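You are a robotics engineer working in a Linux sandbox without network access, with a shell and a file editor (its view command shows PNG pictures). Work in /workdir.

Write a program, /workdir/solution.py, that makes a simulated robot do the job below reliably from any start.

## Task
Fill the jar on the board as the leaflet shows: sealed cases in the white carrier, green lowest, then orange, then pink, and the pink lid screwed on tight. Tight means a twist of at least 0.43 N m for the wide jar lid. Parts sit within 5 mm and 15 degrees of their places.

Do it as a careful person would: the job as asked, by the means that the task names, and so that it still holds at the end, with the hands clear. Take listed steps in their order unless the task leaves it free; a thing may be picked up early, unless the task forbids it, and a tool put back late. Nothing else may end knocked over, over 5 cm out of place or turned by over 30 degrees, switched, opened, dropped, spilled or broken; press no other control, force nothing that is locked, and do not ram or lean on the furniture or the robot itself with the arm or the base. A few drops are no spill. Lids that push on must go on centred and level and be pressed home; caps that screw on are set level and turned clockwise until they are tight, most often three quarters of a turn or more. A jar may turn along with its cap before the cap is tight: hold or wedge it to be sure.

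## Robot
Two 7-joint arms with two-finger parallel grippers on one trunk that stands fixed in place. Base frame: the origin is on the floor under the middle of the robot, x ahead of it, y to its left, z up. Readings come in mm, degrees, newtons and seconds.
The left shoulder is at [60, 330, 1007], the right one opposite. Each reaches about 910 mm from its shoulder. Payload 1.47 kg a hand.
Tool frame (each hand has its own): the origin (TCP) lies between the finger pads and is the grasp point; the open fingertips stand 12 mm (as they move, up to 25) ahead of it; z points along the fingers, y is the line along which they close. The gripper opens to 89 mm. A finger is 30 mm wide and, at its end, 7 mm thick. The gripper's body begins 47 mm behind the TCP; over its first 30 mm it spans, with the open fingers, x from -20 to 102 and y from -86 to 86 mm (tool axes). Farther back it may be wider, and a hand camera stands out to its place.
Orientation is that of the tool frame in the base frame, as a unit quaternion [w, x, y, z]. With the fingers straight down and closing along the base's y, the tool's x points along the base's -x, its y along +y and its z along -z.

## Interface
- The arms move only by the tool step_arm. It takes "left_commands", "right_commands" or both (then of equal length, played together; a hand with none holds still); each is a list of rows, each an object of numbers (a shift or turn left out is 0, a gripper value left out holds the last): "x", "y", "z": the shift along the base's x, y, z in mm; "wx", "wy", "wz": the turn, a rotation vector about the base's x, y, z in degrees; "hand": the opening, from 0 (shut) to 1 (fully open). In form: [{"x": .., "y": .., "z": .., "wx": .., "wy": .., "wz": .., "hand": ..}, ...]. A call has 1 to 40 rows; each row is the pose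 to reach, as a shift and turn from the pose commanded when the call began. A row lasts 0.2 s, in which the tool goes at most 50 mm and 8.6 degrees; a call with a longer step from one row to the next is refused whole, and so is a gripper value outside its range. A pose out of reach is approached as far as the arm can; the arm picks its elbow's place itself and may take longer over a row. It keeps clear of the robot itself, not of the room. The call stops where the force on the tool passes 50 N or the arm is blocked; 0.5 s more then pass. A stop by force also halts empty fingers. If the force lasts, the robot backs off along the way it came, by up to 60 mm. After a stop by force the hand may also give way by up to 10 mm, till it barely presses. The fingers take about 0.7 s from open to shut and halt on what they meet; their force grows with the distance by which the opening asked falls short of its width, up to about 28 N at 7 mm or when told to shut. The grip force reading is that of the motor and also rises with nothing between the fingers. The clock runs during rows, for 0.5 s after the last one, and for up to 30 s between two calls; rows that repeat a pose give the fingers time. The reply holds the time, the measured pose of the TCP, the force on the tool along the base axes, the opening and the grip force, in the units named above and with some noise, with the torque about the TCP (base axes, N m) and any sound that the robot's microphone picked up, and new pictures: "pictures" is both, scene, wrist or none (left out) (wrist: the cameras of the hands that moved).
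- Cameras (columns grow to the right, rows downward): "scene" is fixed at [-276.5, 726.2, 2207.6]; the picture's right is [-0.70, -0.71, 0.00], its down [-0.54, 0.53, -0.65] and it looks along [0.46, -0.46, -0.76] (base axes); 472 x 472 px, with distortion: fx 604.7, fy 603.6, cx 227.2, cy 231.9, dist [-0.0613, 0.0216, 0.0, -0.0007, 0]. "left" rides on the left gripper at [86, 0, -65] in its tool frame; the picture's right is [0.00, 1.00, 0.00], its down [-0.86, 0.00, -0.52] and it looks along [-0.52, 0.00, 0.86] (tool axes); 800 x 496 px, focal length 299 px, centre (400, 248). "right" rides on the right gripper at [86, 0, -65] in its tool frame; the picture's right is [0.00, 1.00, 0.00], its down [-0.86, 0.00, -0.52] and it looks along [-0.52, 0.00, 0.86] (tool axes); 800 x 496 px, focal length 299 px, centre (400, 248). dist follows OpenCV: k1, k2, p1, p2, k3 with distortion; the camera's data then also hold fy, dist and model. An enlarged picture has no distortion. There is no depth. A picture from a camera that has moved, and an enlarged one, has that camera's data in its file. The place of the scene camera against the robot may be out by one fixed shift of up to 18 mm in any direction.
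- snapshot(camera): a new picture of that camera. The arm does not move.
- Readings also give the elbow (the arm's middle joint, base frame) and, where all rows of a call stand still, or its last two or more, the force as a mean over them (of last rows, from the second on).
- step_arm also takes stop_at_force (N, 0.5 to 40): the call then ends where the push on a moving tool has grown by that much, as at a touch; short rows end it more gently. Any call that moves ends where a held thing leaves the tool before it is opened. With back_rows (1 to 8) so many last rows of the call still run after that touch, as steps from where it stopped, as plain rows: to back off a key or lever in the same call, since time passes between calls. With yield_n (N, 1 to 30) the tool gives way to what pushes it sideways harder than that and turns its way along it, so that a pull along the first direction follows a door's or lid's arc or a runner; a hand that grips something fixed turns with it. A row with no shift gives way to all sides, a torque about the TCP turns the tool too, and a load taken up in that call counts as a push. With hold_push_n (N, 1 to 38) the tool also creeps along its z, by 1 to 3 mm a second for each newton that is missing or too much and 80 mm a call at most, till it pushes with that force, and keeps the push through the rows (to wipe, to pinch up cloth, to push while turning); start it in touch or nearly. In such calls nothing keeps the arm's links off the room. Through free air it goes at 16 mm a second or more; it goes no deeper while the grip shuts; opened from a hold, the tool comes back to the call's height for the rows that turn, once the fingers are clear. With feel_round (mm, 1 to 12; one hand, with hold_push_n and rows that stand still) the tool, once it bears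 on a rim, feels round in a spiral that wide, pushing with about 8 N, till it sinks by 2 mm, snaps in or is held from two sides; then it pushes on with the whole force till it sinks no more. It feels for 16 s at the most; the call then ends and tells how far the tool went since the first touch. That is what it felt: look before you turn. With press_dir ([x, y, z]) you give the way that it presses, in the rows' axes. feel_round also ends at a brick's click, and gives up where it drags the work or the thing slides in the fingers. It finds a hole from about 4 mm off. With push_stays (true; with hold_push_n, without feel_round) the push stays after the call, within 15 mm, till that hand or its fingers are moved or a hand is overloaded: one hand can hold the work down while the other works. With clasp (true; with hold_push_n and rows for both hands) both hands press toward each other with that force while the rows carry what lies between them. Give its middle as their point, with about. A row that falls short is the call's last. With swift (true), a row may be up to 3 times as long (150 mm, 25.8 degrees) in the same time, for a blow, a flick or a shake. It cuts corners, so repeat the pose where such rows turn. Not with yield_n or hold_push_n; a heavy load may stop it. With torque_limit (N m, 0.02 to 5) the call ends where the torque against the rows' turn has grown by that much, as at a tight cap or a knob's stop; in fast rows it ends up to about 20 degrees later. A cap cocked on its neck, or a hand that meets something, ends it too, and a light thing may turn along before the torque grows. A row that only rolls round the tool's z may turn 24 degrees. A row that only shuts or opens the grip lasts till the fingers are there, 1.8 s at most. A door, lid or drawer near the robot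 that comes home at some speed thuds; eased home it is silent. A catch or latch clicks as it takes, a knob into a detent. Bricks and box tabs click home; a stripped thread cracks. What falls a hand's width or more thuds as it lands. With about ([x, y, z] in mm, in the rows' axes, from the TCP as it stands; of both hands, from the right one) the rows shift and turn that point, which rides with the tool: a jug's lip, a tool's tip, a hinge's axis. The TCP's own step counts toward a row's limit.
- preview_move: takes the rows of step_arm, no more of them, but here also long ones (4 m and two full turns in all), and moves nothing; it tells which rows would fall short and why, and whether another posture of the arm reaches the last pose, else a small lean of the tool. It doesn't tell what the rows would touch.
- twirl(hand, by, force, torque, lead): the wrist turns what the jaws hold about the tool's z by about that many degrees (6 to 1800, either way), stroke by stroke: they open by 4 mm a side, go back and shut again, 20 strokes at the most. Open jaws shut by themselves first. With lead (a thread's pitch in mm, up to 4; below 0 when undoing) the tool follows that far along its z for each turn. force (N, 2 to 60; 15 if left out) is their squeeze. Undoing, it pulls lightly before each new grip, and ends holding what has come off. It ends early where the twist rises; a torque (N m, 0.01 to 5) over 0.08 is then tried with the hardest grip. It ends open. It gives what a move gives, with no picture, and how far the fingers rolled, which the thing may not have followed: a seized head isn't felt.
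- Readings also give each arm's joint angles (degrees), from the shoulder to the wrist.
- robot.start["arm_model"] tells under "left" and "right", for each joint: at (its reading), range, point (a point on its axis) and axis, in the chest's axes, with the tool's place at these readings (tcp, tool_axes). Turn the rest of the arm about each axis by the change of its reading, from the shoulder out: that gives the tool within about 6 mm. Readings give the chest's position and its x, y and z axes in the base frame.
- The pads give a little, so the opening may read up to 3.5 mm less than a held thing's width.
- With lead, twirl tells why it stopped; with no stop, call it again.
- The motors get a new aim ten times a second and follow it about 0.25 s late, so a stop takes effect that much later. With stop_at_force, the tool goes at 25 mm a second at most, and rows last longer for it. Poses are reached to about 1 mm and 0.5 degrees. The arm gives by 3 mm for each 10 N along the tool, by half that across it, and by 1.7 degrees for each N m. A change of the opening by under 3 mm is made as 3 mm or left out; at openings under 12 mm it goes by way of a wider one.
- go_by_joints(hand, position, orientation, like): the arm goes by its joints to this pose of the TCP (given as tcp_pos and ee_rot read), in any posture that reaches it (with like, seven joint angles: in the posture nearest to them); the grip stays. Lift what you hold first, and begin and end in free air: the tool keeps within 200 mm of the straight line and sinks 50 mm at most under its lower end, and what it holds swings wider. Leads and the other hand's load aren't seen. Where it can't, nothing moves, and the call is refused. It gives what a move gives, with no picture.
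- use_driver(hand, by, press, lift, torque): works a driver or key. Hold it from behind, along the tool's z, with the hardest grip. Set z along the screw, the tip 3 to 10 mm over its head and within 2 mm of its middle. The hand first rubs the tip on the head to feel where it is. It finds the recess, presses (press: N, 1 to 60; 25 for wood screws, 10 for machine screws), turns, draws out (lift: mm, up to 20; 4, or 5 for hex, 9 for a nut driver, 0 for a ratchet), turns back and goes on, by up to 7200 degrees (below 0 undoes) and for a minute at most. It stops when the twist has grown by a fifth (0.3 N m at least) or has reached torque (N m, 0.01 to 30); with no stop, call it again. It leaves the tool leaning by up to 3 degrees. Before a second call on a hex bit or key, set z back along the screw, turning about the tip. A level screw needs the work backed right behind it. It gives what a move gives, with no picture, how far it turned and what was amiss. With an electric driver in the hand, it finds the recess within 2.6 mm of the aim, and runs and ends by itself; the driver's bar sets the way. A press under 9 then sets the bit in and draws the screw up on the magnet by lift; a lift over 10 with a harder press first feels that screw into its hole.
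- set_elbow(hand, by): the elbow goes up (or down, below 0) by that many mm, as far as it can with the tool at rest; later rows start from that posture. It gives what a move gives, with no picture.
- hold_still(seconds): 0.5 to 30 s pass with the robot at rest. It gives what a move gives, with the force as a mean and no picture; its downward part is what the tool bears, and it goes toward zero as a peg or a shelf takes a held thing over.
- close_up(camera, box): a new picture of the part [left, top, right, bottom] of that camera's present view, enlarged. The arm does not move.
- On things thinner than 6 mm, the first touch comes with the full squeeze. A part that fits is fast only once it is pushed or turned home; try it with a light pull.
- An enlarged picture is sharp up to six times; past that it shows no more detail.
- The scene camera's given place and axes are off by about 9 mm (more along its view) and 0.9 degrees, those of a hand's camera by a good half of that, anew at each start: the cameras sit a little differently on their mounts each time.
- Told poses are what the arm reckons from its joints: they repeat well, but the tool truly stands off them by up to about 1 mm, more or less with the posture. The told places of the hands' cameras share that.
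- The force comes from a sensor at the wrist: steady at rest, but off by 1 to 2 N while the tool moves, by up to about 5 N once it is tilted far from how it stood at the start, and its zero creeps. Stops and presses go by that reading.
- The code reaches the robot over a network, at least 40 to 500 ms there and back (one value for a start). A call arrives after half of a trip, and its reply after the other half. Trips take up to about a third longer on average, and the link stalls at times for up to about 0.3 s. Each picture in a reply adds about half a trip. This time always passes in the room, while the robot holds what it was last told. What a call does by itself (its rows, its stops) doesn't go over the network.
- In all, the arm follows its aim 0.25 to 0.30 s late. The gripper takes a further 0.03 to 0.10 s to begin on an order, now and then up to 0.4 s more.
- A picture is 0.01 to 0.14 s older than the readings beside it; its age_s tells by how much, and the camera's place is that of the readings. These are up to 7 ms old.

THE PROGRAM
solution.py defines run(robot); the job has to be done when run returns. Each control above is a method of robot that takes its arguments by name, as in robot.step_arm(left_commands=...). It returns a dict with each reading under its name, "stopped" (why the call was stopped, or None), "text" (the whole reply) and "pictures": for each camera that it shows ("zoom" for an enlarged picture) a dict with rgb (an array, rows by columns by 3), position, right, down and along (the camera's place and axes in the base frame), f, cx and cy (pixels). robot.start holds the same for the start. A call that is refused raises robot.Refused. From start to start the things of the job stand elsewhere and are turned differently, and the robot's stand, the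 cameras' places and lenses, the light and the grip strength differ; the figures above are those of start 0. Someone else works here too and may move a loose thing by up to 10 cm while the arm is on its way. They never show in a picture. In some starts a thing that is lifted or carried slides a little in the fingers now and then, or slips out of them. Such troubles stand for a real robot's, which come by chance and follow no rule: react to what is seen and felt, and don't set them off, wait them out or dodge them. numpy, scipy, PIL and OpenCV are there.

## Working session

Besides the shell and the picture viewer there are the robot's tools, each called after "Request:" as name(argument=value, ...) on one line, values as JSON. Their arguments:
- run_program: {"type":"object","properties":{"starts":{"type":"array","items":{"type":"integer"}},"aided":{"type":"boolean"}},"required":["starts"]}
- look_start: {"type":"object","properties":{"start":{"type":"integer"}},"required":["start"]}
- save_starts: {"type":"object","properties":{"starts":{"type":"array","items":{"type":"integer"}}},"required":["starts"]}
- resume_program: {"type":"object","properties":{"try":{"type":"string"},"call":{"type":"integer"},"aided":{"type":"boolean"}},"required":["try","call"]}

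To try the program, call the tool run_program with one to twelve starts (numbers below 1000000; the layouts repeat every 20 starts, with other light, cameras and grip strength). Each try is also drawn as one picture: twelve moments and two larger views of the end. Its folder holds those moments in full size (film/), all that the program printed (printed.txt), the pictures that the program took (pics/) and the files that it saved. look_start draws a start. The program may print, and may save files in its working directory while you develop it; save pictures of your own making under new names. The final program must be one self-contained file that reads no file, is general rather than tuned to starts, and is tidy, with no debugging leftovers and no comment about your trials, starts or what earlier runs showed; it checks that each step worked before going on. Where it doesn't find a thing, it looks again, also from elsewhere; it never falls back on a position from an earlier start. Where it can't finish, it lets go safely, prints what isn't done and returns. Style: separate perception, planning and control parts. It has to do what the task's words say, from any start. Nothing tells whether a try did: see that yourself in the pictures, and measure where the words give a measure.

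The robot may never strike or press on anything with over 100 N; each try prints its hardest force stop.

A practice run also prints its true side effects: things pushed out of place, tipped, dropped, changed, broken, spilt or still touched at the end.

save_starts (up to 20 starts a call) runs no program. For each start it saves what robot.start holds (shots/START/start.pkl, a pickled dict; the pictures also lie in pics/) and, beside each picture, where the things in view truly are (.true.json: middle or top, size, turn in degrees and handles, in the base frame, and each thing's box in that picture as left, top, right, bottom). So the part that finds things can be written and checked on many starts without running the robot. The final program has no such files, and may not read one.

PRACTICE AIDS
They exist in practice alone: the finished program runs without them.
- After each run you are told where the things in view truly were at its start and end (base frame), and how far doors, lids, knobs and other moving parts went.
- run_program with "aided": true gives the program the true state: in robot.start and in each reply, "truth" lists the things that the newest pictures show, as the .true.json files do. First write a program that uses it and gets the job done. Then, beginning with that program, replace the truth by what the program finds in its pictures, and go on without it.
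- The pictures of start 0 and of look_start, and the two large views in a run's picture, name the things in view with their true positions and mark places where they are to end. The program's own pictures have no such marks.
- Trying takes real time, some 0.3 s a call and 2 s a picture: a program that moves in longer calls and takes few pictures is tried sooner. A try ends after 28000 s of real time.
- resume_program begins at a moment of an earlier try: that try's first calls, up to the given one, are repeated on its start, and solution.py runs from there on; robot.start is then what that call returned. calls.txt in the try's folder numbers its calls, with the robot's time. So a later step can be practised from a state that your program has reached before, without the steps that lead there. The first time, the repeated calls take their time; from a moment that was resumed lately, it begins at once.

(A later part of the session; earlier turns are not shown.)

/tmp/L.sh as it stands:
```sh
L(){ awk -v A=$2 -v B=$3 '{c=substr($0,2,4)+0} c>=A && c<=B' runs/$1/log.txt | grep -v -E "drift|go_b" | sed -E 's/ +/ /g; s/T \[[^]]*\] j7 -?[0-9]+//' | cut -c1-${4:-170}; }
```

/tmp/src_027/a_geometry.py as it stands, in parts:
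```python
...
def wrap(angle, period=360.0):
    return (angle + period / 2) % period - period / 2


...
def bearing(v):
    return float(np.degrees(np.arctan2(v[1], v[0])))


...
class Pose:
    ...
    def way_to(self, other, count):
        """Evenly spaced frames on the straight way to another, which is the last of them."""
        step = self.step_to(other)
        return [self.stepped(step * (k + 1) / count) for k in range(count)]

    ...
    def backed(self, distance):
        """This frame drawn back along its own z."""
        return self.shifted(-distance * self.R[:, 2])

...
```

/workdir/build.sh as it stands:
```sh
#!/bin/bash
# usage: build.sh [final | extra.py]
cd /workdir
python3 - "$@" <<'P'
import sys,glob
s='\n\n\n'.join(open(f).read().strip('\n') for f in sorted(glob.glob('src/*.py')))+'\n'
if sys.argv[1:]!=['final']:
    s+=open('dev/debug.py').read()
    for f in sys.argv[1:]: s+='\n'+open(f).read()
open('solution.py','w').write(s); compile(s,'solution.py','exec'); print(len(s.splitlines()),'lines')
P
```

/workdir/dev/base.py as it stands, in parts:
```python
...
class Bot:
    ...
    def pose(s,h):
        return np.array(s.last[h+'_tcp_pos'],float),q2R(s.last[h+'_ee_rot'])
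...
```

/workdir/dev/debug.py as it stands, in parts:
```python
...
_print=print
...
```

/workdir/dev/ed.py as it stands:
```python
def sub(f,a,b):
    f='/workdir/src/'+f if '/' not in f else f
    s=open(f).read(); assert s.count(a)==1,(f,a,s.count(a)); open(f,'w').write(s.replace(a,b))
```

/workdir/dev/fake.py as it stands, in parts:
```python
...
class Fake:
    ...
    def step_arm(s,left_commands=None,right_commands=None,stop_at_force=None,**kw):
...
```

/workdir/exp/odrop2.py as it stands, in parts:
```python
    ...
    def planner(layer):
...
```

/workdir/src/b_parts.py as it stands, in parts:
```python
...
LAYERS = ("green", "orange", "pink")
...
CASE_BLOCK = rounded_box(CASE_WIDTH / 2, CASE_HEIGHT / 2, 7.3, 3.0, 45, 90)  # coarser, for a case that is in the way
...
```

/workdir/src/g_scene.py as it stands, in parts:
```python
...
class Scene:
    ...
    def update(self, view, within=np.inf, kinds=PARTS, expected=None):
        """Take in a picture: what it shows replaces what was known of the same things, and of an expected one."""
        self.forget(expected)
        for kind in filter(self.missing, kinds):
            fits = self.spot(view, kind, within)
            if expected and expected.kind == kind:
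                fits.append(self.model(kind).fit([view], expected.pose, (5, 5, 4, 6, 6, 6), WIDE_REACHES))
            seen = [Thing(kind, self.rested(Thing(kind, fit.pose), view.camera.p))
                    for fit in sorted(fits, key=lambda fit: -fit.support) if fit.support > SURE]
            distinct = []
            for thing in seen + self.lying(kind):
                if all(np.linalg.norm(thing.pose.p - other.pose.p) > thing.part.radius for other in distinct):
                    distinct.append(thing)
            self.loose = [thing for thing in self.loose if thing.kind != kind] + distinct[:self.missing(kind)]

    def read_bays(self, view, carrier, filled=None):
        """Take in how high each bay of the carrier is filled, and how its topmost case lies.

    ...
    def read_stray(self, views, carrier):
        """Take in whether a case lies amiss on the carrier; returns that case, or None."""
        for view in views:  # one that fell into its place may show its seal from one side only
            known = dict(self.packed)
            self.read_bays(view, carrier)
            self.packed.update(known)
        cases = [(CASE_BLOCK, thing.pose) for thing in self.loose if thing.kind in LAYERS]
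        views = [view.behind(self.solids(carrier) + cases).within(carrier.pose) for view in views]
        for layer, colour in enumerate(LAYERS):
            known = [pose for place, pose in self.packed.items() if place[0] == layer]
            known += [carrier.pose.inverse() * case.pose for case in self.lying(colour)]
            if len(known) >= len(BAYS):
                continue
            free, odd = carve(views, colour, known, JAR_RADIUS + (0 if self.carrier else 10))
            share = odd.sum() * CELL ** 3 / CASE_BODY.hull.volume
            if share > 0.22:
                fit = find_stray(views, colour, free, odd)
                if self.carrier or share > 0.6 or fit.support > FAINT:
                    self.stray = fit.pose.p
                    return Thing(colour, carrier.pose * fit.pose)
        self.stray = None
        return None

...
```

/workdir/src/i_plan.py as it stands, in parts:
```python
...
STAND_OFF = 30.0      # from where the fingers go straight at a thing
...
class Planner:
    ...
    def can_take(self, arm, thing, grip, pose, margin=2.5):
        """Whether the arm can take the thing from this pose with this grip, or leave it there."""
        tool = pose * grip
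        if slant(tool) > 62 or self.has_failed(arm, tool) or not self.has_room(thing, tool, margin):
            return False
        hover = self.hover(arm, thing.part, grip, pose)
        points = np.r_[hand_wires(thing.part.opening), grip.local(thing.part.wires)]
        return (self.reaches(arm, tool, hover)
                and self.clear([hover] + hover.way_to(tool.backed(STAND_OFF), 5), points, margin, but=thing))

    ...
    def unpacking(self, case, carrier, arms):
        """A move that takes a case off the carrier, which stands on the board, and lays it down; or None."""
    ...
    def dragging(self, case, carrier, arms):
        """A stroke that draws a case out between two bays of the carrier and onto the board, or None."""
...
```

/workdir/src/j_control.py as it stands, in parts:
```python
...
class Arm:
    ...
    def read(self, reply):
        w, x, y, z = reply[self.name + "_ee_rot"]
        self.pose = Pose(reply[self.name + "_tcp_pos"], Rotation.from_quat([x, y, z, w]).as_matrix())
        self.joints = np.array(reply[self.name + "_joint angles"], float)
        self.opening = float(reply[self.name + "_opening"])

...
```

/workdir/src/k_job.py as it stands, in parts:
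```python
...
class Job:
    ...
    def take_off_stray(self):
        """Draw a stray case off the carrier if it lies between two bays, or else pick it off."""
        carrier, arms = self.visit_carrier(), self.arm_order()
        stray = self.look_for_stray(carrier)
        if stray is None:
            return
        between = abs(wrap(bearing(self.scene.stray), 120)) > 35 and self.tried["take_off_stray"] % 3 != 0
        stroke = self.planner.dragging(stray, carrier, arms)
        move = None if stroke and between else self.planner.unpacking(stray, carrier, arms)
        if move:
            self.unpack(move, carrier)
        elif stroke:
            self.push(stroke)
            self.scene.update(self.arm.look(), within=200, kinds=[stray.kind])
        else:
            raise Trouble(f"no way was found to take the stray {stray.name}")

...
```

View /workdir/runs/028_start645/film.png

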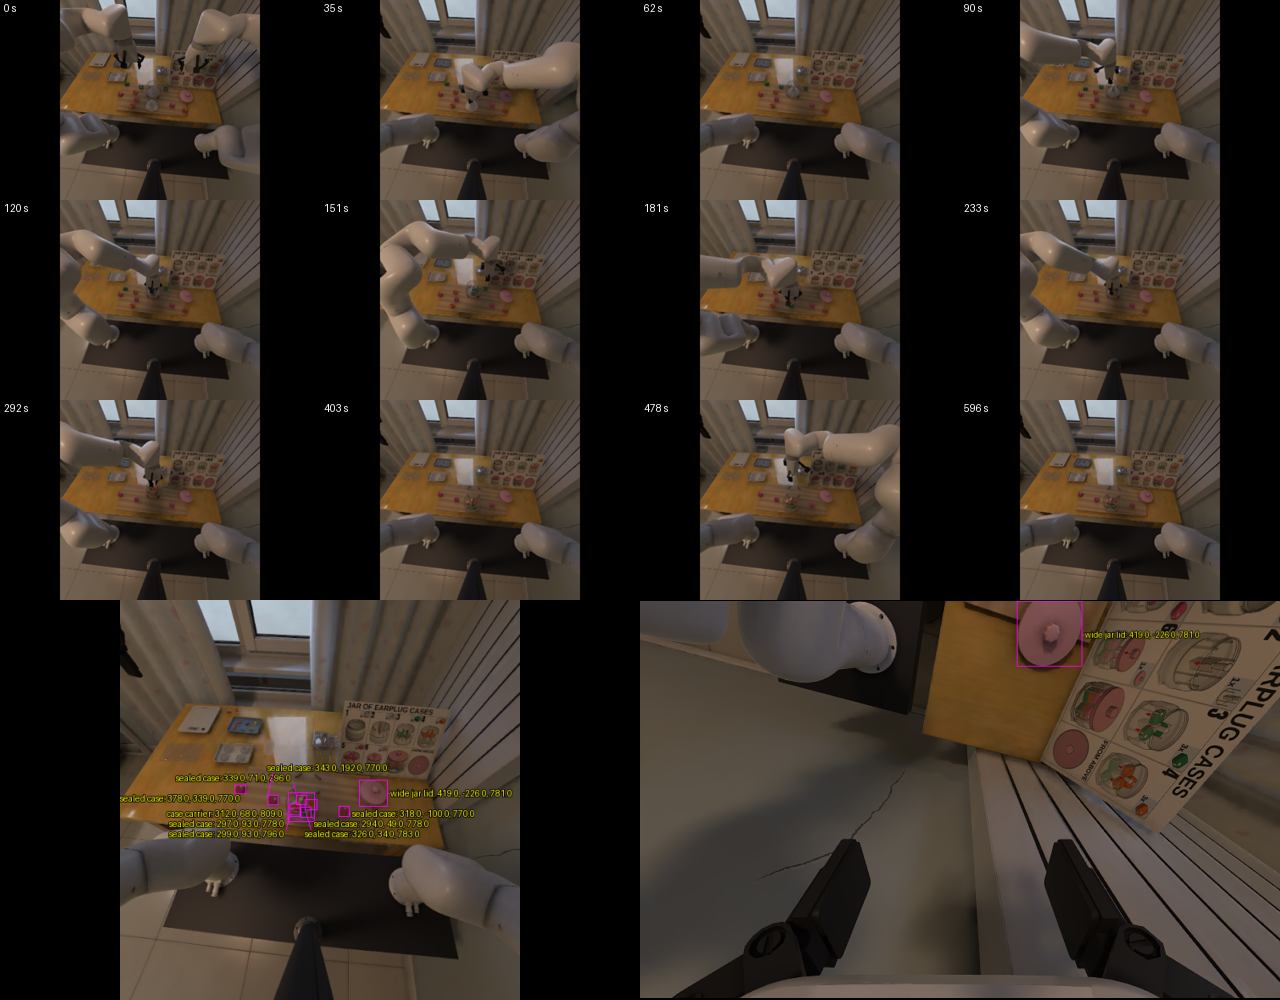

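```bash
cd /workdir; . /tmp/L.sh; L 028_start649 184 215 170 | grep -v -E "BAYS|spot (pink|lid|green)" | head -50; grep -n "plan dragging" -A8 runs/028_start64[1367]/log.txt | grep -E "step|dragging" | sed -E 's/ +/ /g; s/T \[[^]]*\] j7 -?[0-9]+//' | cut -c1-190 | head -40
```

```text
[185 355.0] r step [286.1 -3.4 925.4] err [-0.1 -0.6 0.1 -0.1 -0.2 -0.1] open 0.0 F [0.2, -0.1, 0.1]  
[186 356.7] r step [285.7 -2.9 837.1] err [-0.5 -0.1 0.4 -0.1 -0.2 -0.1] open 0.0 F [-0.1, 0.1, -0.1]  
[187 358.4] r step touch [286.3 -2.6 824.2] err [ 0.1 0.2 7.5 -0.1 -0.2 -0.1] open 0.0 F [0.1, 0.0, 0.8]  stopped in row 5 (right hand): the force on the tool changed by 
[188 363.4] r step [257.3 44.7 815.8] err [0. 0. 0. 0. 0. 0.] open 0.0 F [0.1, 0.2, 0.2]  
[189 365.3] r step [285.7 -3.8 926.2] err [-0.5 -1. 0.9 0.2 0.1 -0. ] open 0.0 F [0.1, 0.0, 0.4]  
[190 366.6] r step [285.8 -3.6 926. ] err [-0.4 -0.8 0.7 0.1 0.2 -0. ] open 44.9 F [-0.4, 0.3, 0.2]  
[191 366.6] spot orange sup 0.52 [279.8 -0.6 756.3] yaw 47.3 tilt 90.2 rested [276.2 7.5 781.5] seal 0.00
[191 366.6] ===== take_off_stray
[193 371.3] r step [305.6 -39.8 973.7] err [ 0.3 -0.3 0.5 0.1 0. 0.2] open 33.5 F [0.1, 0.3, 0.0]  
[194 371.3] fit ['carrier'] sup 0.72 [305.2 -39.2 761. ] yaw 60.2 tilt 0.1 moved [ 0. 0.1 -0.3 -0. -0. 0.1]
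[202 383.8] fit ['carrier'] sup 0.66 [305.2 -39.2 761.5] yaw 60.0 tilt 0.1 moved [-0. 0. 0.5 -0. -0. -0.1]
[202 383.8] ===== place_carrier
[202 383.8] plan knob_move 6.2s None
[204 402.2] spot carrier sup 0.18 [ 350.4 -147.3 759.8] yaw 76.2 tilt 0.0 rested [ 350.1 -147.1 760.3] 
[204 402.2] fit ['carrier'] sup 0.60 [305.7 -39.6 761.1] yaw 60.1 tilt 0.0 moved [ 0.5 -0.4 -0.5 -0.1 -0. 0. ]
[204 402.2] spot orange sup 0.43 [295.5 23.2 734.9] yaw 64.1 tilt 88.3 rested [277.6 12.1 780.9] seal 0.00
[204 402.2] plan knob_move 5.0s None
[204 402.2] PRINT Trouble: no way was found to take the carrier.
[204 402.2] ===== recover
[206 411.5] find_carrier_in_jar sup 0.14 [2.2 1.4 4. ] yaw 47.6 tilt 0.0
[206 411.5] fit_jar sup 0.53 [436.6 -39.8 761. ] yaw -0.2 tilt 0.0
[206 411.5] ===== place_carrier
[209 417.9] measure_mount sup 0.93 [ 4.5 -0.3 1.9] yaw -0.2 tilt 0.4
[209 417.9] spot carrier sup 0.65 [305.8 -40. 761.5] yaw 60.8 tilt 0.0 rested [305.7 -40.3 761. ] 
[209 417.9] spot orange sup 0.50 [273.6 7.3 779.6] yaw 53.5 tilt 90.6 rested [273.9 7.8 781.1] seal 0.00
[209 417.9] plan knob_move 3.8s None
[211 430.3] l step [285.7 -39.2 926.1] err [-0. 1.1 0.1 0.2 -0.1 0. ] open 33.9 F [-0.1, 0.3, 0.3]  
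[212 430.3] spot carrier sup 0.15 [344.5 -9.7 762. ] yaw 1.2 tilt 0.0 rested [345.1 -9.6 761. ] 
[212 430.3] fit ['carrier'] sup 0.59 [306.1 -40.2 761.5] yaw 60.2 tilt 0.2 moved [ 0.3 0.1 0.6 -0. -0.2 -0.6]
[212 430.3] spot orange sup 0.47 [296.5 23.1 730.8] yaw 62.5 tilt 88.5 rested [277.5 11.6 781.6] seal 0.00
[212 430.3] plan knob_move 4.4s None
[212 430.3] PRINT Trouble: no way was found to take the carrier.
[212 430.3] ===== recover
[214 440.1] find_carrier_in_jar sup 0.11 [-2.9 1.9 4. ] yaw 78.8 tilt 0.0
[214 440.1] fit_jar sup 0.53 [437.2 -40.4 761.3] yaw 0.1 tilt 0.0
[214 440.1] ===== place_carrier
runs/028_start641/log.txt:257:[132 257.1] plan dragging ('left', array([430.5, -2.4, 823.9]), 'to', array([408.2, 43.9, 823.9]))
runs/028_start641/log.txt-259-[134 276.3] l step [430.1 -2.2 925.4] err [-0.4 0.2 -0.5 -0.2 -0. 0.1] open 0.0 F [0.2, 0.4, 0.0]  
runs/028_start641/log.txt-260-[135 278.0] l step [430.8 -2.5 838.1] err [ 0.3 -0.1 0.2 -0.2 -0. 0.1] open 0.0 F [0.2, 0.3, 0.4]  
runs/028_start641/log.txt-261-[136 279.8] l step touch [430.7 -2.3 824. ] err [ 0.2 0.1 6.1 -0.1 -0.1 -0. ] open 0.0 F [0.2, 0.1, 0.5]  stopped in row 5 (left hand): the force on the tool ch
runs/028_start641/log.txt-262-[137 284.9] l step [408. 44.1 809.9] err [0. 0. 0. 0. 0. 0.] open 0.0 F [0.0, 0.2, 0.5]  
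runs/028_start641/log.txt-263-[138 286.8] l step [430.2 -2.9 925.9] err [-0.3 -0.5 -0. 0.2 0.1 -0. ] open 0.0 F [0.7, 0.5, -0.3]  
runs/028_start641/log.txt-264-[139 288.1] l step [430.7 -2.2 926.5] err [0.2 0.2 0.6 0.2 0. 0.1] open 44.8 F [0.3, 0.3, 0.0]  
runs/028_start643/log.txt:436:[243 471.6] plan dragging ('right', array([353.4, 102.4, 823.4]), 'to', array([357. , 156.7, 823.4]))
runs/028_start643/log.txt-438-[245 486.2] r step [353.1 102.5 924.6] err [-0.3 0.1 0.4 -0.1 -0.1 0. ] open 0.0 F [0.4, -0.5, -0.1]  
runs/028_start643/log.txt-439-[246 487.9] r step [353.4 102.1 836.8] err [ 0. -0.3 -0.6 -0.2 -0.1 0. ] open 0.0 F [0.1, -1.0, 0.2]  
runs/028_start643/log.txt-440-[247 489.6] r step touch [353.9 102.2 824.2] err [ 0.5 -0.2 6.8 -0.2 -0.1 0. ] open 0.0 F [0.0, -0.5, 0.5]  stopped in row 5 (right hand): the force on the tool
runs/028_start643/log.txt-441-[248 494.7] r step [356.4 157.3 810. ] err [0. 0. 0. 0. 0. 0.] open 0.0 F [0.4, -0.7, 0.1]  
runs/028_start643/log.txt-442-[249 496.6] r step [353.2 101.3 923.4] err [-0.2 -1.1 -0.8 0.3 0. -0.1] open 0.0 F [-0.2, -1.0, -0.1]  
runs/028_start643/log.txt-443-[250 497.9] r step [353.6 102.1 923.6] err [ 0.2 -0.3 -0.6 0.2 0. -0.1] open 45.1 F [0.2, -0.6, -0.3]  
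runs/028_start646/log.txt:307:[154 299.7] plan dragging ('right', array([347.8, 42.6, 822.9]), 'to', array([310.2, 87.6, 822.9]))
runs/028_start646/log.txt-310-[157 319.2] r step [348. 42.4 926. ] err [ 0.2 -0.2 0. -0.1 0.1 -0.2] open 0.0 F [0.2, 0.3, 0.1]  
runs/028_start646/log.txt-311-[158 320.9] r step [347.8 42.7 836.9] err [ 0. 0.1 0. -0.1 0.2 -0.2] open 0.0 F [0.2, 0.2, 0.3]  
runs/028_start646/log.txt-312-[159 322.5] r step touch [348.3 42.7 817.2] err [ 0.5 0.1 0.3 -0.1 0.1 -0.2] open 0.0 F [0.1, 0.0, 0.0]  
runs/028_start646/log.txt-313-[160 327.6] r step [311.1 88.2 806.7] err [0. 0. 0. 0. 0. 0.] open 0.0 F [1.5, -0.5, 3.9]  
runs/028_start646/log.txt-314-[161 329.5] r step [347. 41.9 924.7] err [-0.8 -0.7 -1.3 0.1 0.1 -0. ] open 0.0 F [0.3, 0.2, -0.2]  
runs/028_start646/log.txt-315-[162 330.7] r step [347.3 42.1 924.9] err [-0.5 -0.5 -1.1 0.1 0.1 0.3] open 44.9 F [0.3, 0.3, 0.1]  
runs/028_start647/log.txt:230:[116 230.8] plan dragging ('left', array([358.5, 118.6, 824.8]), 'to', array([351.7, 175.3, 824.8]))
runs/028_start647/log.txt-231-[117 244.3] l step [353.9 101.3 925.8] err [ 0.2 -0.3 -0.1 -0.2 -0.1 -0.2] open 0.0 F [0.0, 0.0, -0.2]  
runs/028_start647/log.txt-232-[118 246.0] l step [358. 118.9 838.4] err [-0.5 0.3 -0.4 -0.2 -0. -0. ] open 0.0 F [0.0, 0.2, 0.5]  
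runs/028_start647/log.txt-233-[119 247.6] l step touch [359.2 119. 826.3] err [ 0.7 0.4 7.5 -0.2 -0.1 0.1] open 0.0 F [0.3, 0.1, 1.0]  stopped in row 5 (left hand): the force on the tool cha
runs/028_start647/log.txt-234-[120 252.7] l step [351.5 174.9 816.8] err [0. 0. 0. 0. 0. 0.] open 0.0 F [-0.1, -0.1, 0.2]  
runs/028_start647/log.txt-235-[121 254.5] l step [357.6 118.6 926.3] err [-0.9 0. 0.4 0.2 0. -0. ] open 0.0 F [0.1, 0.1, -0.3]  
runs/028_start647/log.txt-236-[122 255.7] l step [357.9 118.6 926.3] err [-0.6 0. 0.4 0.2 0. -0. ] open 45.2 F [0.0, 0.0, -0.2]  
```

```bash
cd /workdir; cat src/f_find.py; cat dev/ed.py
```

```text
# =====================================================================================
# Perception: finding the parts
# =====================================================================================


def disk(radius):
    return cv2.getStructuringElement(cv2.MORPH_ELLIPSE, (2 * round(radius) + 1,) * 2)


def shadow(view, solids, border):
    """A mask of the pixels that placed solids cover, with a border of so many pixels."""
    mask = np.zeros(view.rgb.shape[:2], np.uint8)
    for solid, where in solids:
        pixels = view.project(where.apply(solid.corners))
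        cv2.fillConvexPoly(mask, cv2.convexHull(np.clip(pixels, -1e4, 1e4).astype(np.int32)), 1)
    return cv2.dilate(mask, disk(border))


def hidden(view, points):
    """Which points lie outside the picture or behind the hand."""
    pixels = view.project(points)
    return ~view.shows(pixels) | (sample(shadow(view, view.screens, 2), pixels) > 0)


def sweep(views, outline, z, xs, ys):
    """How well a flat outline at height z matches the pictures at each place of a grid."""
    step = xs[1] - xs[0]
    cells = np.round(outline.points[:, :2] / step).astype(int)
    pad = np.abs(cells).max(0)
    gx, gy = (np.arange(-p, len(a) + p) * step + a[0] for a, p in zip((xs, ys), pad))
    plane = grid(gx, gy, [z]).reshape(len(gx), len(gy), 3)
    normals = outline.tangents[:, 1::-1] * [1, -1]
    normals = normals * np.sign((normals * outline.outward[:, :2]).sum(1))[:, None]
    score = np.zeros((len(xs), len(ys)), np.float32)
    for view in views:
        top = cv2.GaussianBlur(sample(view.log, view.project(plane)), (0, 0), 0.8)
        seen = ndimage.binary_erosion(~hidden(view, plane), iterations=2)
        slopes = np.concatenate(np.gradient(top, axis=(0, 1)), axis=2) * seen[..., None]
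        for (i, j), normal, contrast in zip(cells + pad, normals, outline.contrast):
            direction = np.outer(normal, contrast).ravel().astype(np.float32)
            score += np.tanh(slopes[i:i + len(xs), j:j + len(ys)] @ direction / 0.025)
    return score / (len(cells) * len(views))


def peaks(score, xs, ys, count, apart):
    size = int(apart / (xs[1] - xs[0]))
    spots = np.argwhere(score == ndimage.maximum_filter(score, size))
    spots = sorted(spots, key=lambda ij: -score[tuple(ij)])[:count]
    return [(score[i, j], xs[i], ys[j]) for i, j in spots]


def find_board(views, heights=np.arange(737.0, 790.0, 8.0)):
    """The board's frame, from its edges, the chocks and the jar's foot."""
    chocks = joined(polygon(chock.corners[[1, 3, 7, 5]], 3, BRIGHTER) for chock in CHOCKS)
    pattern = BOARD_EDGES + chocks + polygon(JAR_FOOT.corners[8:], 3, away_from("white"))
    xs, ys = np.arange(300.0, 850.0, 4.0), np.arange(-300.0, 300.0, 4.0)
    _, x, y, z = max(peaks(sweep(views, pattern, z, xs, ys), xs, ys, 1, 40)[0] + (z,) for z in heights)
    return fit_outline(views, lambda view, pose: BOARD_EDGES + JAR_MODEL.outline(view, pose),
                       Pose([x, y, z]), [10, 10, 10, 0, 0, 3], [8, 6, 4, 3, 2], tolerance=1.2)


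def fit_jar(views, pose, freedom=(3, 3, 2, 0, 0, 1)):
    return fit_outline(views, jar_outline, pose, freedom, [3, 2, 1.2, 0.8], faint=0.03, tolerance=0.5)


def chroma(view):
    return view.log @ TO_CHROMA.T.astype(np.float32) - view.board_chroma.astype(np.float32)


def board_chroma(view, board):
    """The colour of the bare board as this camera sees it."""
    points = board.apply(grid(np.arange(*BOARD_X, 6.0), np.arange(*BOARD_Y, 6.0), [0]))
    return np.median(sample(view.log, view.project(points[~hidden(view, points)])), axis=0) @ TO_CHROMA.T


def colour_mask(view, colour):
    u, v = np.moveaxis(cv2.GaussianBlur(chroma(view), (0, 0), 0.7), 2, 0)
    tint = u + 0.4 * v  # the same in warm and in cool light
    return {"green": tint < -0.5,
            "orange": (u > 0.27) & (v < 0.1 - 0.6 * u) & (u > -0.4 * v),
            "pink": (tint > 0.5) & (v > 0.15),
            "lid": (tint > 0.13) & (tint < 0.45) & (v > 0.1 + 0.3 * u)}[colour]


@dataclass
class Patch:
    """A convex piece of a picture, with its place and its size (mm²) if it lay at some height."""
    hull: np.ndarray
    middle: np.ndarray
    area: float

    @staticmethod
    def about(view, pixels, z):
        hull = cv2.convexHull(np.float32(pixels))[:, 0]
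        middle = view.on_level((hull.min(0) + hull.max(0)) / 2, z)
        slant = view.camera.local(middle)[2] / np.linalg.norm(middle - view.camera.p)
        return Patch(hull, middle, cv2.contourArea(hull) * slant / view.scale(middle) ** 2)


def patches(view, colour, z, areas):
    """The patches of a colour whose size lies within `areas`. Pieces that a seal parts are joined."""
    size = max(1, int(1.5 * view.scale(view.on_level(view.size / 2, z)))) | 1
    mask = cv2.morphologyEx(colour_mask(view, colour).astype(np.uint8), cv2.MORPH_OPEN, np.ones((size, size)))
    mask = cv2.morphologyEx(mask, cv2.MORPH_CLOSE, np.ones((size + 2, size + 2)))
    contours = cv2.findContours(mask, cv2.RETR_EXTERNAL, cv2.CHAIN_APPROX_SIMPLE)[0]
    found = []
    for piece in (Patch.about(view, contour[:, 0], z) for contour in contours):
        if piece.area > 60:
            for other in found:
                both = Patch.about(view, np.r_[piece.hull, other.hull], z)
                if both.area < min(1500, 2 * (piece.area + other.area)):
                    piece, found = both, [patch for patch in found if patch is not other]
            found.append(piece)
    return [patch for patch in found if areas[0] < patch.area < areas[1]]


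def leanings(tilts):
    """Turns that lean the z axis by each of the tilts, toward all sides."""
    return np.array([turn(tilt * heading(side)) for tilt in tilts
                     for side in np.linspace(0, 360, max(1, round(26 * np.sin(np.radians(tilt)))), endpoint=False)])


CASE_TURNS = np.array([lean @ turn([0, 0, yaw]) for lean in leanings([0, 13, 26, 40, 90, 154, 167, 180])
                       for yaw in range(0, 360, 10)])
LID_TURNS = leanings([0, 6, 12, 18])


def match_hull(view, hull, middle, solid, turns):
    """For each turn of a solid, where it best fills a patch's hull, and by how much (mm) it misses."""
    ray = unit(middle - view.camera.p)
    across = unit(np.cross(view.camera.R[:, 1], ray))
    axes = np.c_[across, np.cross(ray, across), ray]
    ways = heading(np.arange(0, 360, 15.0))[:, :2]
    seen = view.rays(hull) @ axes
    reach = (seen[:, :2] / seen[:, 2:] @ ways.T).max(0) + 0.5 / view.f
    distance = np.linalg.norm(middle - view.camera.p)
    corners = (solid.corners @ turns.transpose(0, 2, 1) @ axes).astype(np.float32)
    model = (corners[..., :2] / (distance + corners[..., 2:]) @ ways.T.astype(np.float32)).max(1)
    design = np.concatenate([np.broadcast_to(ways, model.shape + (2,)), model[..., None]], axis=2)
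    normal = design.transpose(0, 2, 1)
    answer = np.linalg.solve(normal @ design, (normal @ reach)[..., None])
    miss = np.sqrt((((design @ answer)[..., 0] - reach) ** 2).mean(1)) * distance
    answer = answer[..., 0]
    places = view.camera.p + np.c_[answer[:, :2], np.ones(len(turns))] @ axes.T * distance / answer[:, 2:]
    return places, miss


def seal_match(view, colour, places, turns):
    """For each pose of a case: paleness where its seals would be, less that beside them."""
    paleness = np.clip(1 - chroma(view) @ np.float32(CHROMA[colour]) / np.sum(np.square(CHROMA[colour])), 0, 1)
    score = np.zeros(len(turns))
    for corners, facing in ((SEAL_TOP, UP), (SEAL_SIDE, heading(0))):
        middle = corners.mean(0)
        on = middle + 0.6 * (np.r_[corners, [middle]] - middle)
        beside = np.concatenate([middle + 0.3 * (corners - middle) + [0, side, 0] for side in (-8, 8)])
        values = sample(paleness, view.project(places[:, None] + np.r_[on, beside] @ turns.transpose(0, 2, 1)))
        shown = (unit(view.camera.p - places) * (turns @ facing)).sum(1)
        score += (values[:, :len(on)].mean(1) - values[:, len(on):].mean(1) - 0.25) * np.clip(2 * shown - 0.2, 0, 1)
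    return score


def find_cases(view, colour, z, wanted, ledge):
    """The cases of a colour in one picture.

    `wanted` picks the patches by their place, and `ledge` tells where a case has something to lean on.
    """
    turns = CASE_TURNS
    tilts = np.degrees(np.arccos(np.clip(turns[:, 2, 2], -1, 1)))
    found = []
    for patch in patches(view, colour, z, (400, 2300)):
        if not wanted(patch.middle) or not view.shows(patch.hull).all():
            continue
        places, miss = match_hull(view, patch.hull, patch.middle, CASE_BODY, turns)
        cost = miss - 1.5 * seal_match(view, colour, places, turns)
        fits = []
        for low, high in ((-1, 1), (1, 45), (1, 45), (89, 91), (135, 179), (179, 181)):
            costs = np.where((tilts > low) & (tilts < high), cost, np.inf)
            best = np.argmin(costs)
            sway = 12 if high - low > 2 else 3
            fits.append(MODELS[colour].fit([view], Pose(places[best], turns[best]), (4, 4, 6, sway, sway, 10)))
            cost[(turns * turns[best]).sum((1, 2)) > 1 + 2 * np.cos(np.radians(12))] = np.inf

        def merit(fit):
            askew = abs(wrap(fit.pose.tilt, 90)) > 8
            return (fit.support + 0.35 * sealed(view, colour, fit.pose) - 0.05 * (fit.pose.tilt > 45)
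                    - askew * (0.02 if ledge(fit.pose.p) else 0.15))

        found.append(max(fits, key=merit))
    return found


def sealed(view, colour, pose):
    return seal_match(view, colour, pose.p[None], pose.R[None])[0]


def edge_score(view, outline, pose, reach=1.0):
    """Share of an outline that has an edge of the picture close by."""
    pixels, normals = project_outline(view, pose, outline)
    scale = view.scale(pose.p)
    strength = find_edges(view, pixels, normals, outline.contrast, max(reach * scale, 1.0), max(scale, 1.0))[1]
    return float(np.mean(view.shows(pixels) * strength / (strength + 0.04))) if len(outline) else 0.0


def find_carrier(views, model, z, xs, ys, wanted, last_yaw):
    """The upright carrier, by its disc and then its pins and post. Of its three like turns, the nearest is taken."""
    disc = circle(50.5, 0, 48, OFF_WHITE)
    disc_model = Model(model.bodies[:1])
    fits = [Fit(Pose(), 0.0)]
    spots = [(x, y) for _, x, y in peaks(sweep(views, disc, z + 3, xs, ys), xs, ys, 8, 40) if wanted([x, y, z])]
    for x, y in spots[:3]:
        place = fit_outline(views, disc_model.outline, Pose([x, y, z]), [4, 4, 4, 0, 0, 0], [4, 3, 2],
                            faint=0.04, tolerance=1.0).pose.p
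        pose = max((Pose.level(place, last_yaw + yaw) for yaw in range(-60, 60, 3)),
                   key=lambda at: sum(edge_score(view, model.outline(view, at), at) for view in views))
        fits.append(model.fit(views, pose, (4, 4, 3, 0, 0, 5)))
    return max(fits, key=lambda fit: fit.support)


def find_lid(view, z, wanted):
    """The lid, lying on or near the height z."""
    fits = [Fit(Pose(), 0.0)]
    for patch in patches(view, "lid", z + LID_SKIRT, (5000, 18000)):
        if wanted(patch.middle):
            rim = patch.middle - LID_SKIRT * UP
            places, miss = match_hull(view, patch.hull, rim, LID_CAP, LID_TURNS)
            best = np.argmin(miss)
            for pose in (Pose(places[best], LID_TURNS[best]), Pose(rim)):
                fits.append(LID_MODEL.fit([view], pose, (10, 10, 8, 6, 6, 0), (8, 5, 3, 2, 1.2, 0.8)))
    return max(fits, key=lambda fit: fit.support)


def find_held(view, model, pose):
    """A thing that had this pose between the fingers and may have slid or swung; all in the tool's frame."""
    steps = [(0, 0, 0, 0, 0, 0), (0, 0, 7, 0, 0, 0), (0, 0, 3, 0, 12, 0), (0, 0, 3, 0, -12, 0)]
    freedom = (3, 0.03 * pose.p[2], 3, 3, 6, 3)
    fits = [model.fit([view], pose.stepped(np.array(step)), freedom, FAIR_REACHES) for step in steps]
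    return max(fits, key=lambda fit: fit.support + 0.1 * (fit is fits[0]))


def find_carrier_in_jar(view, model, last_yaw):
    """The carrier on the jar's floor; the view is one in the board's frame."""
    return max((model.fit([view], Pose.level(JAR_FLOOR * UP, last_yaw + yaw), (4, 4, 0.7, 0, 0, 5), WIDE_REACHES)
                for yaw in range(-60, 60, 10)), key=lambda fit: fit.support)


def find_lid_on_jar(view):
    """The lid on the jar's neck; the view is one in the board's frame."""
    return max((LID_MODEL.fit([view], Pose(LID_LOOSE * UP), (spread, spread, 5, spread + 1, spread + 1, 0), reaches)
                for spread, reaches in ((3, (5, 3, 2, 1.2, 0.8)), (10, (16, 10, 6, 4, 2, 1.2, 0.8)))),
               key=lambda fit: fit.support)


def cover(view, colour, pose):
    """The share of a case's top, if it had this pose, that has the colour in the picture; nan if it is hidden."""
    top = pose.apply(grid(span(12, 2), span(12, 2), [CASE_HEIGHT / 2]))
    pixels = view.project(top[view.sees(top)])
    return sample(colour_mask(view, colour).astype(np.float32), pixels).mean() if len(pixels) > 15 else np.nan


def find_seated(view, colour, seat):
    """The case on or near a seat of the carrier."""
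    starts = [Pose.level([0, 0, 0], yaw) for yaw in span(30, 10)] + [Pose([-1.5, y, 0]) for y in (-5, 5)]
    return max((MODELS[colour].fit([view], seat * start, (3, 3, 1, 3, 3, 6), FAIR_REACHES)
                for start in starts), key=lambda fit: fit.support)


# The space round the carrier as cells, and a case as points that fill it, in every turn that looks different.
CELL = 2.0
CELL_AXES = span(90, CELL), span(90, CELL), np.arange(-25.0, 125.0, CELL)
CASE_FILL = grid(span(16, 8), span(16, 8), span(8, 8))
CASE_FILL = CASE_FILL[CASE_BODY.holds(CASE_FILL, 0)]
STRAY_TURNS = np.array([lean @ turn([0, 0, yaw]) for lean in leanings(range(0, 91, 15)) for yaw in range(0, 90, 15)])


def carve(views, colour, known, radius):
    """The cells that the pictures allow for a case of this colour, and those of them that no known case explains.

    The views are in the carrier's frame, and have the carrier and all known cases as screens.
    """
    cells = grid(*CELL_AXES)
    shown, odd = [], np.zeros(len(cells), bool)
    for view in views:
        mask, pixels, scale = colour_mask(view, colour).astype(np.uint8), view.project(cells), view.scale(30 * UP)
        shown.append(sample(cv2.morphologyEx(mask, cv2.MORPH_CLOSE, disk(6 * scale)), pixels) > 0)
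        odd |= sample(mask & ~shadow(view, [(CASE_BLOCK, pose) for pose in known], 2.5 * scale), pixels) > 0
    free = (np.sum(shown, 0) >= 2) & (cells[:, 2] > 0) & (np.linalg.norm(cells[:, :2], axis=1) < radius)
    for solid, where in views[0].screens:
        free[free] = ~solid.holds(where.local(cells[free]), -1.0)
    for view, coloured in zip(views, shown):
        free[free & ~coloured] = ~view.sees(cells[free & ~coloured])
    shape = [len(axis) for axis in CELL_AXES]
    return free.reshape(shape), (free & odd).reshape(shape)


def stray_guesses(free, odd):
    """Poses in which a case fills the cells best, for each steepness, each also let down to the carrier's floor."""
    depth = ndimage.distance_transform_edt(free) - ndimage.distance_transform_edt(~free)
    worth = np.clip(depth, -3, 0.5) + odd
    centres = np.flatnonzero((depth > 1.5) & ndimage.binary_dilation(odd, iterations=3))
    centres = centres[np.argsort(-ndimage.uniform_filter(worth, 9).take(centres))[:900]]
    offsets = np.round(CASE_FILL @ STRAY_TURNS.transpose(0, 2, 1) / CELL).astype(int) @ np.array(free.strides)
    scores = np.array([worth.take(centres[:, None] + offset, mode="clip").mean(1) for offset in offsets])
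    places = grid(*CELL_AXES)[centres[scores.argmax(1)]]
    poses = [Pose(places[k], STRAY_TURNS[k]) for k in np.argsort(-scores.max(1))]
    for low, high in itertools.pairwise((-1, 10, 35, 50, 80, 91)):
        for pose in [pose for pose in poses if low < pose.tilt < high][:4]:
            yield pose
            gap = pose.apply(CASE_BODY.corners)[:, 2].min() - CARRIER_FLOOR
            if 2 < abs(gap) < 12:
                yield pose.shifted(-gap * UP)


def find_stray(views, colour, free, odd):
    """A case that lies anyhow on the carrier, short of which of its faces is which; see carve()."""
    model = Model(MODELS[colour].bodies, faint=MODELS[colour].faint)
    starts, best = list(stray_guesses(free, odd)), []
    for _ in range(4):
        fits = [model.fit(views, start, (3, 3, 3, 9, 9, 9), FAIR_REACHES) for start in starts]
        best = sorted(best + fits, key=lambda fit: -fit.support)[:2]
        if best[1].support > 0.5:
            break
        starts = [fit.pose * Pose(R=turn(axis)) for fit in best for axis in 14 * np.r_[np.eye(3), -np.eye(3)]]
    return best[0]
def sub(f,a,b):
    f='/workdir/src/'+f if '/' not in f else f
    s=open(f).read(); assert s.count(a)==1,(f,a,s.count(a)); open(f,'w').write(s.replace(a,b))
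```

```bash
cd /workdir; cat > /tmp/e.py <<'E'
exec(open('/workdir/dev/ed.py').read())
sub('g_scene.py','''        cases = [(CASE_BLOCK, thing.pose) for thing in self.loose if thing.kind in LAYERS]
''','''        self.loose = [thing for thing in self.loose
                      if thing.kind not in LAYERS or np.linalg.norm((thing.pose.p - carrier.pose.p)[:2]) > 72]
        cases = [(CASE_BLOCK, thing.pose) for thing in self.loose if thing.kind in LAYERS]
''')
sub('g_scene.py','JAR_RADIUS + (0 if self.carrier else 10))','JAR_RADIUS + (0 if self.carrier else 18))')
sub('g_scene.py','"""Take in whether a case lies amiss on the carrier; returns that case, or None."""','"""Take in whether a case lies amiss on the carrier or against it; returns that case, or None."""')
sub('i_plan.py','hover.way_to(tool.backed(STAND_OFF), 5), points, margin, but=thing))','hover.way_to(tool.backed(STAND_OFF), 5)[:-1], points, margin, but=thing))')
sub('k_job.py','''        between = abs(wrap(bearing(self.scene.stray), 120)) > 35 and self.tried["take_off_stray"] % 3 != 0
        stroke = self.planner.dragging(stray, carrier, arms)
        move = None if stroke and between else self.planner.unpacking(stray, carrier, arms)
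''','''        between = abs(wrap(bearing(self.scene.stray), 120)) > 35 and np.linalg.norm(self.scene.stray[:2]) < 50
        stroke = self.planner.dragging(stray, carrier, arms)
        rather_draw = stroke and between and self.tried["take_off_stray"] % 3 != 0
        move = None if rather_draw else self.planner.unpacking(stray, carrier, arms)
''')
E
python3 /tmp/e.py; cat dev/debug.py | head -150
```

```text
# ---------------- development layer (not part of the final program) ----------------
import pickle as _pk, time as _time, os as _os, traceback as _tb
np.set_printoptions(suppress=True, precision=1, linewidth=200)
_CAP=[520]; _LOG=[None]; _N=[0]; _T=[0.0]; _TR=[None]
def _log(*a):
    if _LOG[0] is None: _LOG[0]=open('log.txt','w')
    print('[%3d %5.1f]'%(_N[0],_T[0]),*a,file=_LOG[0],flush=True)
def _ps(p): return '%s yaw %.1f tilt %.1f'%(p.p,p.yaw,p.tilt)
def _strip(r):
    r=dict(r)
    if r.get('pictures'): r['pictures']={k:{a:(b if a!='rgb' else cv2.imencode('.png',b)[1]) for a,b in p.items()} for k,p in r['pictures'].items()}
    return r
class _Proxy:
    def __init__(s,robot,start):
        s._r=robot; s.start=start; s.Refused=robot.Refused; s._f=open('replies.pkl','wb'); _pk.dump(('start',{},_strip(start)),s._f)
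    def __getattr__(s,name):
        fn=getattr(s._r,name)
        def call(**kw):
            _N[0]+=1
            if _N[0]>_CAP[0]: raise RuntimeError('call cap')
            try: r=fn(**kw)
            except s.Refused as e:
                _log('REFUSED',name,e); _pk.dump((name,kw,str(e)),s._f); s._f.flush(); raise
            if r.get('truth'): _TR[0]=r['truth']
            _T[0]=r.get('time_s',_T[0]) or _T[0]
            _pk.dump((name,kw,_strip(r)),s._f); s._f.flush()
            return r
        return call
_cmd=Arm.command
def _command(self,control,goal,**kw):
    box={}; rob=self.robot
    class R:
        def __getattr__(s,name):
            if name!=control or box: return getattr(rob,name)
            def f(**k): box['r']=getattr(rob,control)(**k); return box['r']
            return f
    self.robot=R()
    try: return _cmd(self,control,goal,**kw)
    finally:
        self.robot=rob
        if 'r' in box:
            r=box['r']; n=self.name; t=r['text']
            extra=[l for l in t[t.index('chest axes'):].split('\n')[1:] if not l.startswith(('head pan','stopped in'))] if 'chest axes' in t else []
            e=goal.step_to(self.pose) if goal else np.zeros(6)
            _log(n[0],control[:4],'touch' if 'stop_at_force' in kw else '',self.pose.p,'err',e,'open',self.opening,'F',r[n+'_ft_force'],'T',r[n+'_ft_torque'],'j7 %.0f'%self.joints[6],(r['stopped'] or '')[:70],' '.join(extra).strip() if control!='twirl' else t[t.index('fingers rolled'):].replace('\n','; '))
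Arm.command=_command
_view=Arm.view
def _v(self,picture):
    before=self.pose; v=_view(self,picture); _log('   view',self.name[0],'f %.0f'%v.f,'pose drift',before.step_to(self.pose)); return v
Arm.view=_v
_fit=Model.fit; _depth=[0]
def _f(self,views,pose,freedom,*a):
    fit=_fit(self,views,pose,freedom,*a)
    if not _depth[0]: _log('   fit',[k for k,m in MODELS.items() if m.bodies is self.bodies],'sup %.2f'%fit.support,_ps(fit.pose),'moved',pose.step_to(fit.pose))
    return fit
Model.fit=_f
_spot=Scene.spot
def _s(self,view,kind,within):
    _depth[0]+=1
    try: fits=_spot(self,view,kind,within)
    finally: _depth[0]-=1
    for f in fits:
        if f.support>0: _log('   spot',kind,'sup %.2f'%f.support,_ps(f.pose),'rested',self.rested(Thing(kind,f.pose),view.camera.p).p,'seal %.2f'%sealed(view,kind,f.pose) if kind in LAYERS else '')
    return fits
Scene.spot=_s
_rb=Scene.read_bays
def _rbw(self,view,carrier,*a):
    _depth[0]+=1; _SE.clear()
    try: _rb(self,view,carrier,*a)
    finally: _depth[0]-=1
    _log('   BAYS',len(self.packed),' | '.join(_SE))
_SE=[]; _fs=find_seated
def find_seated(view,colour,seat):
    f=_fs(view,colour,seat); d=seat.inverse()*f.pose
    _SE.append('%s%d: %.0f° %.1f %.1f z%.1f t%.0f s%.2f l%.2f'%(colour[0],round(seat.yaw/120)%3,d.yaw,*d.p,d.tilt,f.support,sealed(view,colour,f.pose))); return f
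_cv=carve
def carve(views,colour,*a):
    free,odd=_cv(views,colour,*a); _log('   carve',colour,len(views),'free',free.sum()*8,'odd',odd.sum()*8); return free,odd
Scene.read_bays=_rbw
_gj=Job.look_into_jar
def _gjw(self):
    _gj(self); s=self.scene
    if s.carrier and not s.lid: _log('   CARRIER',_ps(s.carrier_seat(s.carrier.pose).inverse()*s.carrier.pose),'off' if s.off_centre() else '')
Job.look_into_jar=_gjw
def _wrapfit(name):
    fn=globals()[name]
    def g(*a,**k):
        _depth[0]+=1
        try: fit=fn(*a,**k)
        finally: _depth[0]-=1
        _log('  ',name,'sup %.2f'%fit.support,_ps(fit.pose if name!='measure_mount' else NOMINAL_MOUNT.inverse()*fit.pose)); return fit
    globals()[name]=g
for _n in('fit_jar','find_board','measure_mount','find_lid_on_jar','find_carrier_in_jar','find_held','find_stray'): _wrapfit(_n)
def _wrapplan(name):
    fn=getattr(Planner,name)
    def g(self,*a):
        t=_time.time(); m=fn(self,*a)
        _log('   plan',name,'%.1fs'%(_time.time()-t),m and (m.arm,m.thing.kind,_ps(m.thing.pose),'grip',BAY_GRIPS.index(m.grip) if m.grip in BAY_GRIPS else 'w %.0f slant %.0f tip %s'%(m.thing.part.width,slant(m.thing.pose*m.grip),m.grip.backed(-fingertip(m.thing.part.width)).p),'bay',m.bay,'goal',_ps(m.goal)))
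        return m
    setattr(Planner,name,g)
for _n in('case_move','knob_move','unpacking','lifting'): _wrapplan(_n)
def _wrapstroke(name):
    fn=getattr(Planner,name)
    def g(self,*a):
        m=fn(self,*a); _log('   plan',name,m and (m.arm,m.start.p,'to',m.end.p)); return m
    setattr(Planner,name,g)
for _n in('straightening','dragging'): _wrapstroke(_n)
_print=print
def print(*a,**k):
    if 'file' not in k: _log('PRINT',*a); a=('[%d]'%_N[0],)+a
    _print(*a,**k)
def _dumpable(o):
    if isinstance(o,Pose): return ('Pose',o.p,o.R)
    if isinstance(o,Fit): return ('Fit',o.support,_dumpable(o.pose))
    if isinstance(o,Thing): return ('Thing',o.kind,_dumpable(o.pose))
    if isinstance(o,list): return [_dumpable(x) for x in o]
    if isinstance(o,dict): return {k:_dumpable(x) for k,x in o.items()}
    return o
def _undump(o):
    if isinstance(o,tuple) and len(o)==3 and isinstance(o[0],str) and o[0]=='Pose': return Pose(o[1],o[2])
    if isinstance(o,tuple) and len(o)==3 and isinstance(o[0],str) and o[0]=='Thing': return Thing(o[1],_undump(o[2]))
    if isinstance(o,tuple) and len(o)==3 and isinstance(o[0],str) and o[0]=='Fit': return Fit(_undump(o[2]),o[1])
    if isinstance(o,list): return [_undump(x) for x in o]
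    if isinstance(o,dict): return {k:_undump(x) for k,x in o.items()}
    return o
def _checkpoint(job):
    if job.scene.board is None: return
    st=dict(scene=_dumpable(vars(job.scene)),arm=job.arm.name,flags={k:getattr(job,k) for k in('surveyed','tight','troubled')},start=_strip(job.arm.robot.start),
            arms={n:_dumpable({k:(v if k!='finger_pictures' else [0,0,0]) for k,v in vars(a).items() if k!='robot'}) for n,a in job.arms.items()})
    _os.makedirs('ck',exist_ok=True); _pk.dump(st,open('ck/%d.pkl'%_N[0],'wb'))
def _unstrip(r):
    r=dict(r)
    if r.get('pictures'): r['pictures']={k:{a:(b if a!='rgb' else cv2.imdecode(b,-1)) for a,b in p.items()} for k,p in r['pictures'].items()}
    return r
def _restore(robot,path):
    st=_pk.load(open(path,'rb')); px=_Proxy(robot,_unstrip(st['start'])); job=Job(px)
    vars(job.scene).update(_undump(st['scene'])); vars(job).update(st['flags'])
    job.scene.packed={k:getattr(v,'pose',v) for k,v in job.scene.packed.items()}
    for n,a in st['arms'].items(): vars(job.arms[n]).update(_undump(a))
    job.arm=job.arms[st['arm']]; _N[0]=int(_os.path.basename(path)[:-4])
    return job
_rs=Scene.read_stray
def _rsw(self,views,carrier):
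    t=_rs(self,views,carrier)
    T=_TR[0] or []; T=T.get('things',[]) if isinstance(T,dict) else T
    if t: _log('   STRAY',t.kind,t.pose.p,'axis',t.pose.R[:,2].round(2).tolist(),'truth',[(x['centre'],x['yaw'],x['tilt']) for x in T if x['name']=='sealed case' and np.linalg.norm(x['centre']-t.pose.p)<14])
    return t
Scene.read_stray=_rsw
```

```bash
cd /workdir; cat > exp/settle.py <<'E'
def RESUME(robot):
    def show(tag,r):
        T=r.get('truth') or []; T=T.get('things',[]) if isinstance(T,dict) else T
        _print(tag,r['left_tcp_pos'],r['left_ft_force'],r['stopped'],r['text'][r['text'].index('chest axes'):][60:400])
        _print('   ',[(x['name'],x['centre'],x.get('yaw'),x.get('tilt')) for x in T if 'jar' in x['name'] or 'carrier' in x['name']])
    show('still',robot.step_arm(left_commands=[{}],pictures='both'))
    show('feel',robot.step_arm(left_commands=[{}]*40,hold_push_n=8,feel_round=8,pictures='both'))
    show('feel2',robot.step_arm(left_commands=[{}]*40,hold_push_n=8,feel_round=8,pictures='both'))
    show('open',robot.step_arm(left_commands=[{'hand':0.4}],pictures='none'))
    show('up',robot.step_arm(left_commands=[{'z':30},{'z':60},{'z':90}],pictures='both'))
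E
./build.sh exp/settle.py; sed -n '150,200p' dev/debug.py; sed -n '180,188p' runs/028_start645/calls.txt | cut -c1-200
```

```text
2433 lines
Scene.read_stray=_rsw
def _wrapstep(name):
    fn=getattr(Job,name)
    def g(self,*a,**k):
        _checkpoint(self); _log('=====',name,*[x for x in a if isinstance(x,(int,str))])
        try: return fn(self,*a,**k)
        except (ValueError,cv2.error): _log(_tb.format_exc()); raise
    g.__name__=name; setattr(Job,name,g)
for _n in list(TRIES)+['leave']: _wrapstep(_n)
_run=run
def run(robot):
    t0=_time.time()
    try:
        if 'RESUME' in globals(): RESUME(robot)
        else: _run(_Proxy(robot,robot.start))
    except Exception:
        _log(_tb.format_exc()); _print(_tb.format_exc()[-200:])
    _print('calls',_N[0],'robot s',_T[0],'real s %.0f'%(_time.time()-t0))
180 333.2 s step_arm
181 334.2 s step_arm
182 338.9 s step_arm
183 340.5 s hold_still
184 345.3 s step_arm
185 347.1 s step_arm
186 351.8 s go_by_joints
187 353.3 s step_arm
188 353.4 s close_up
```

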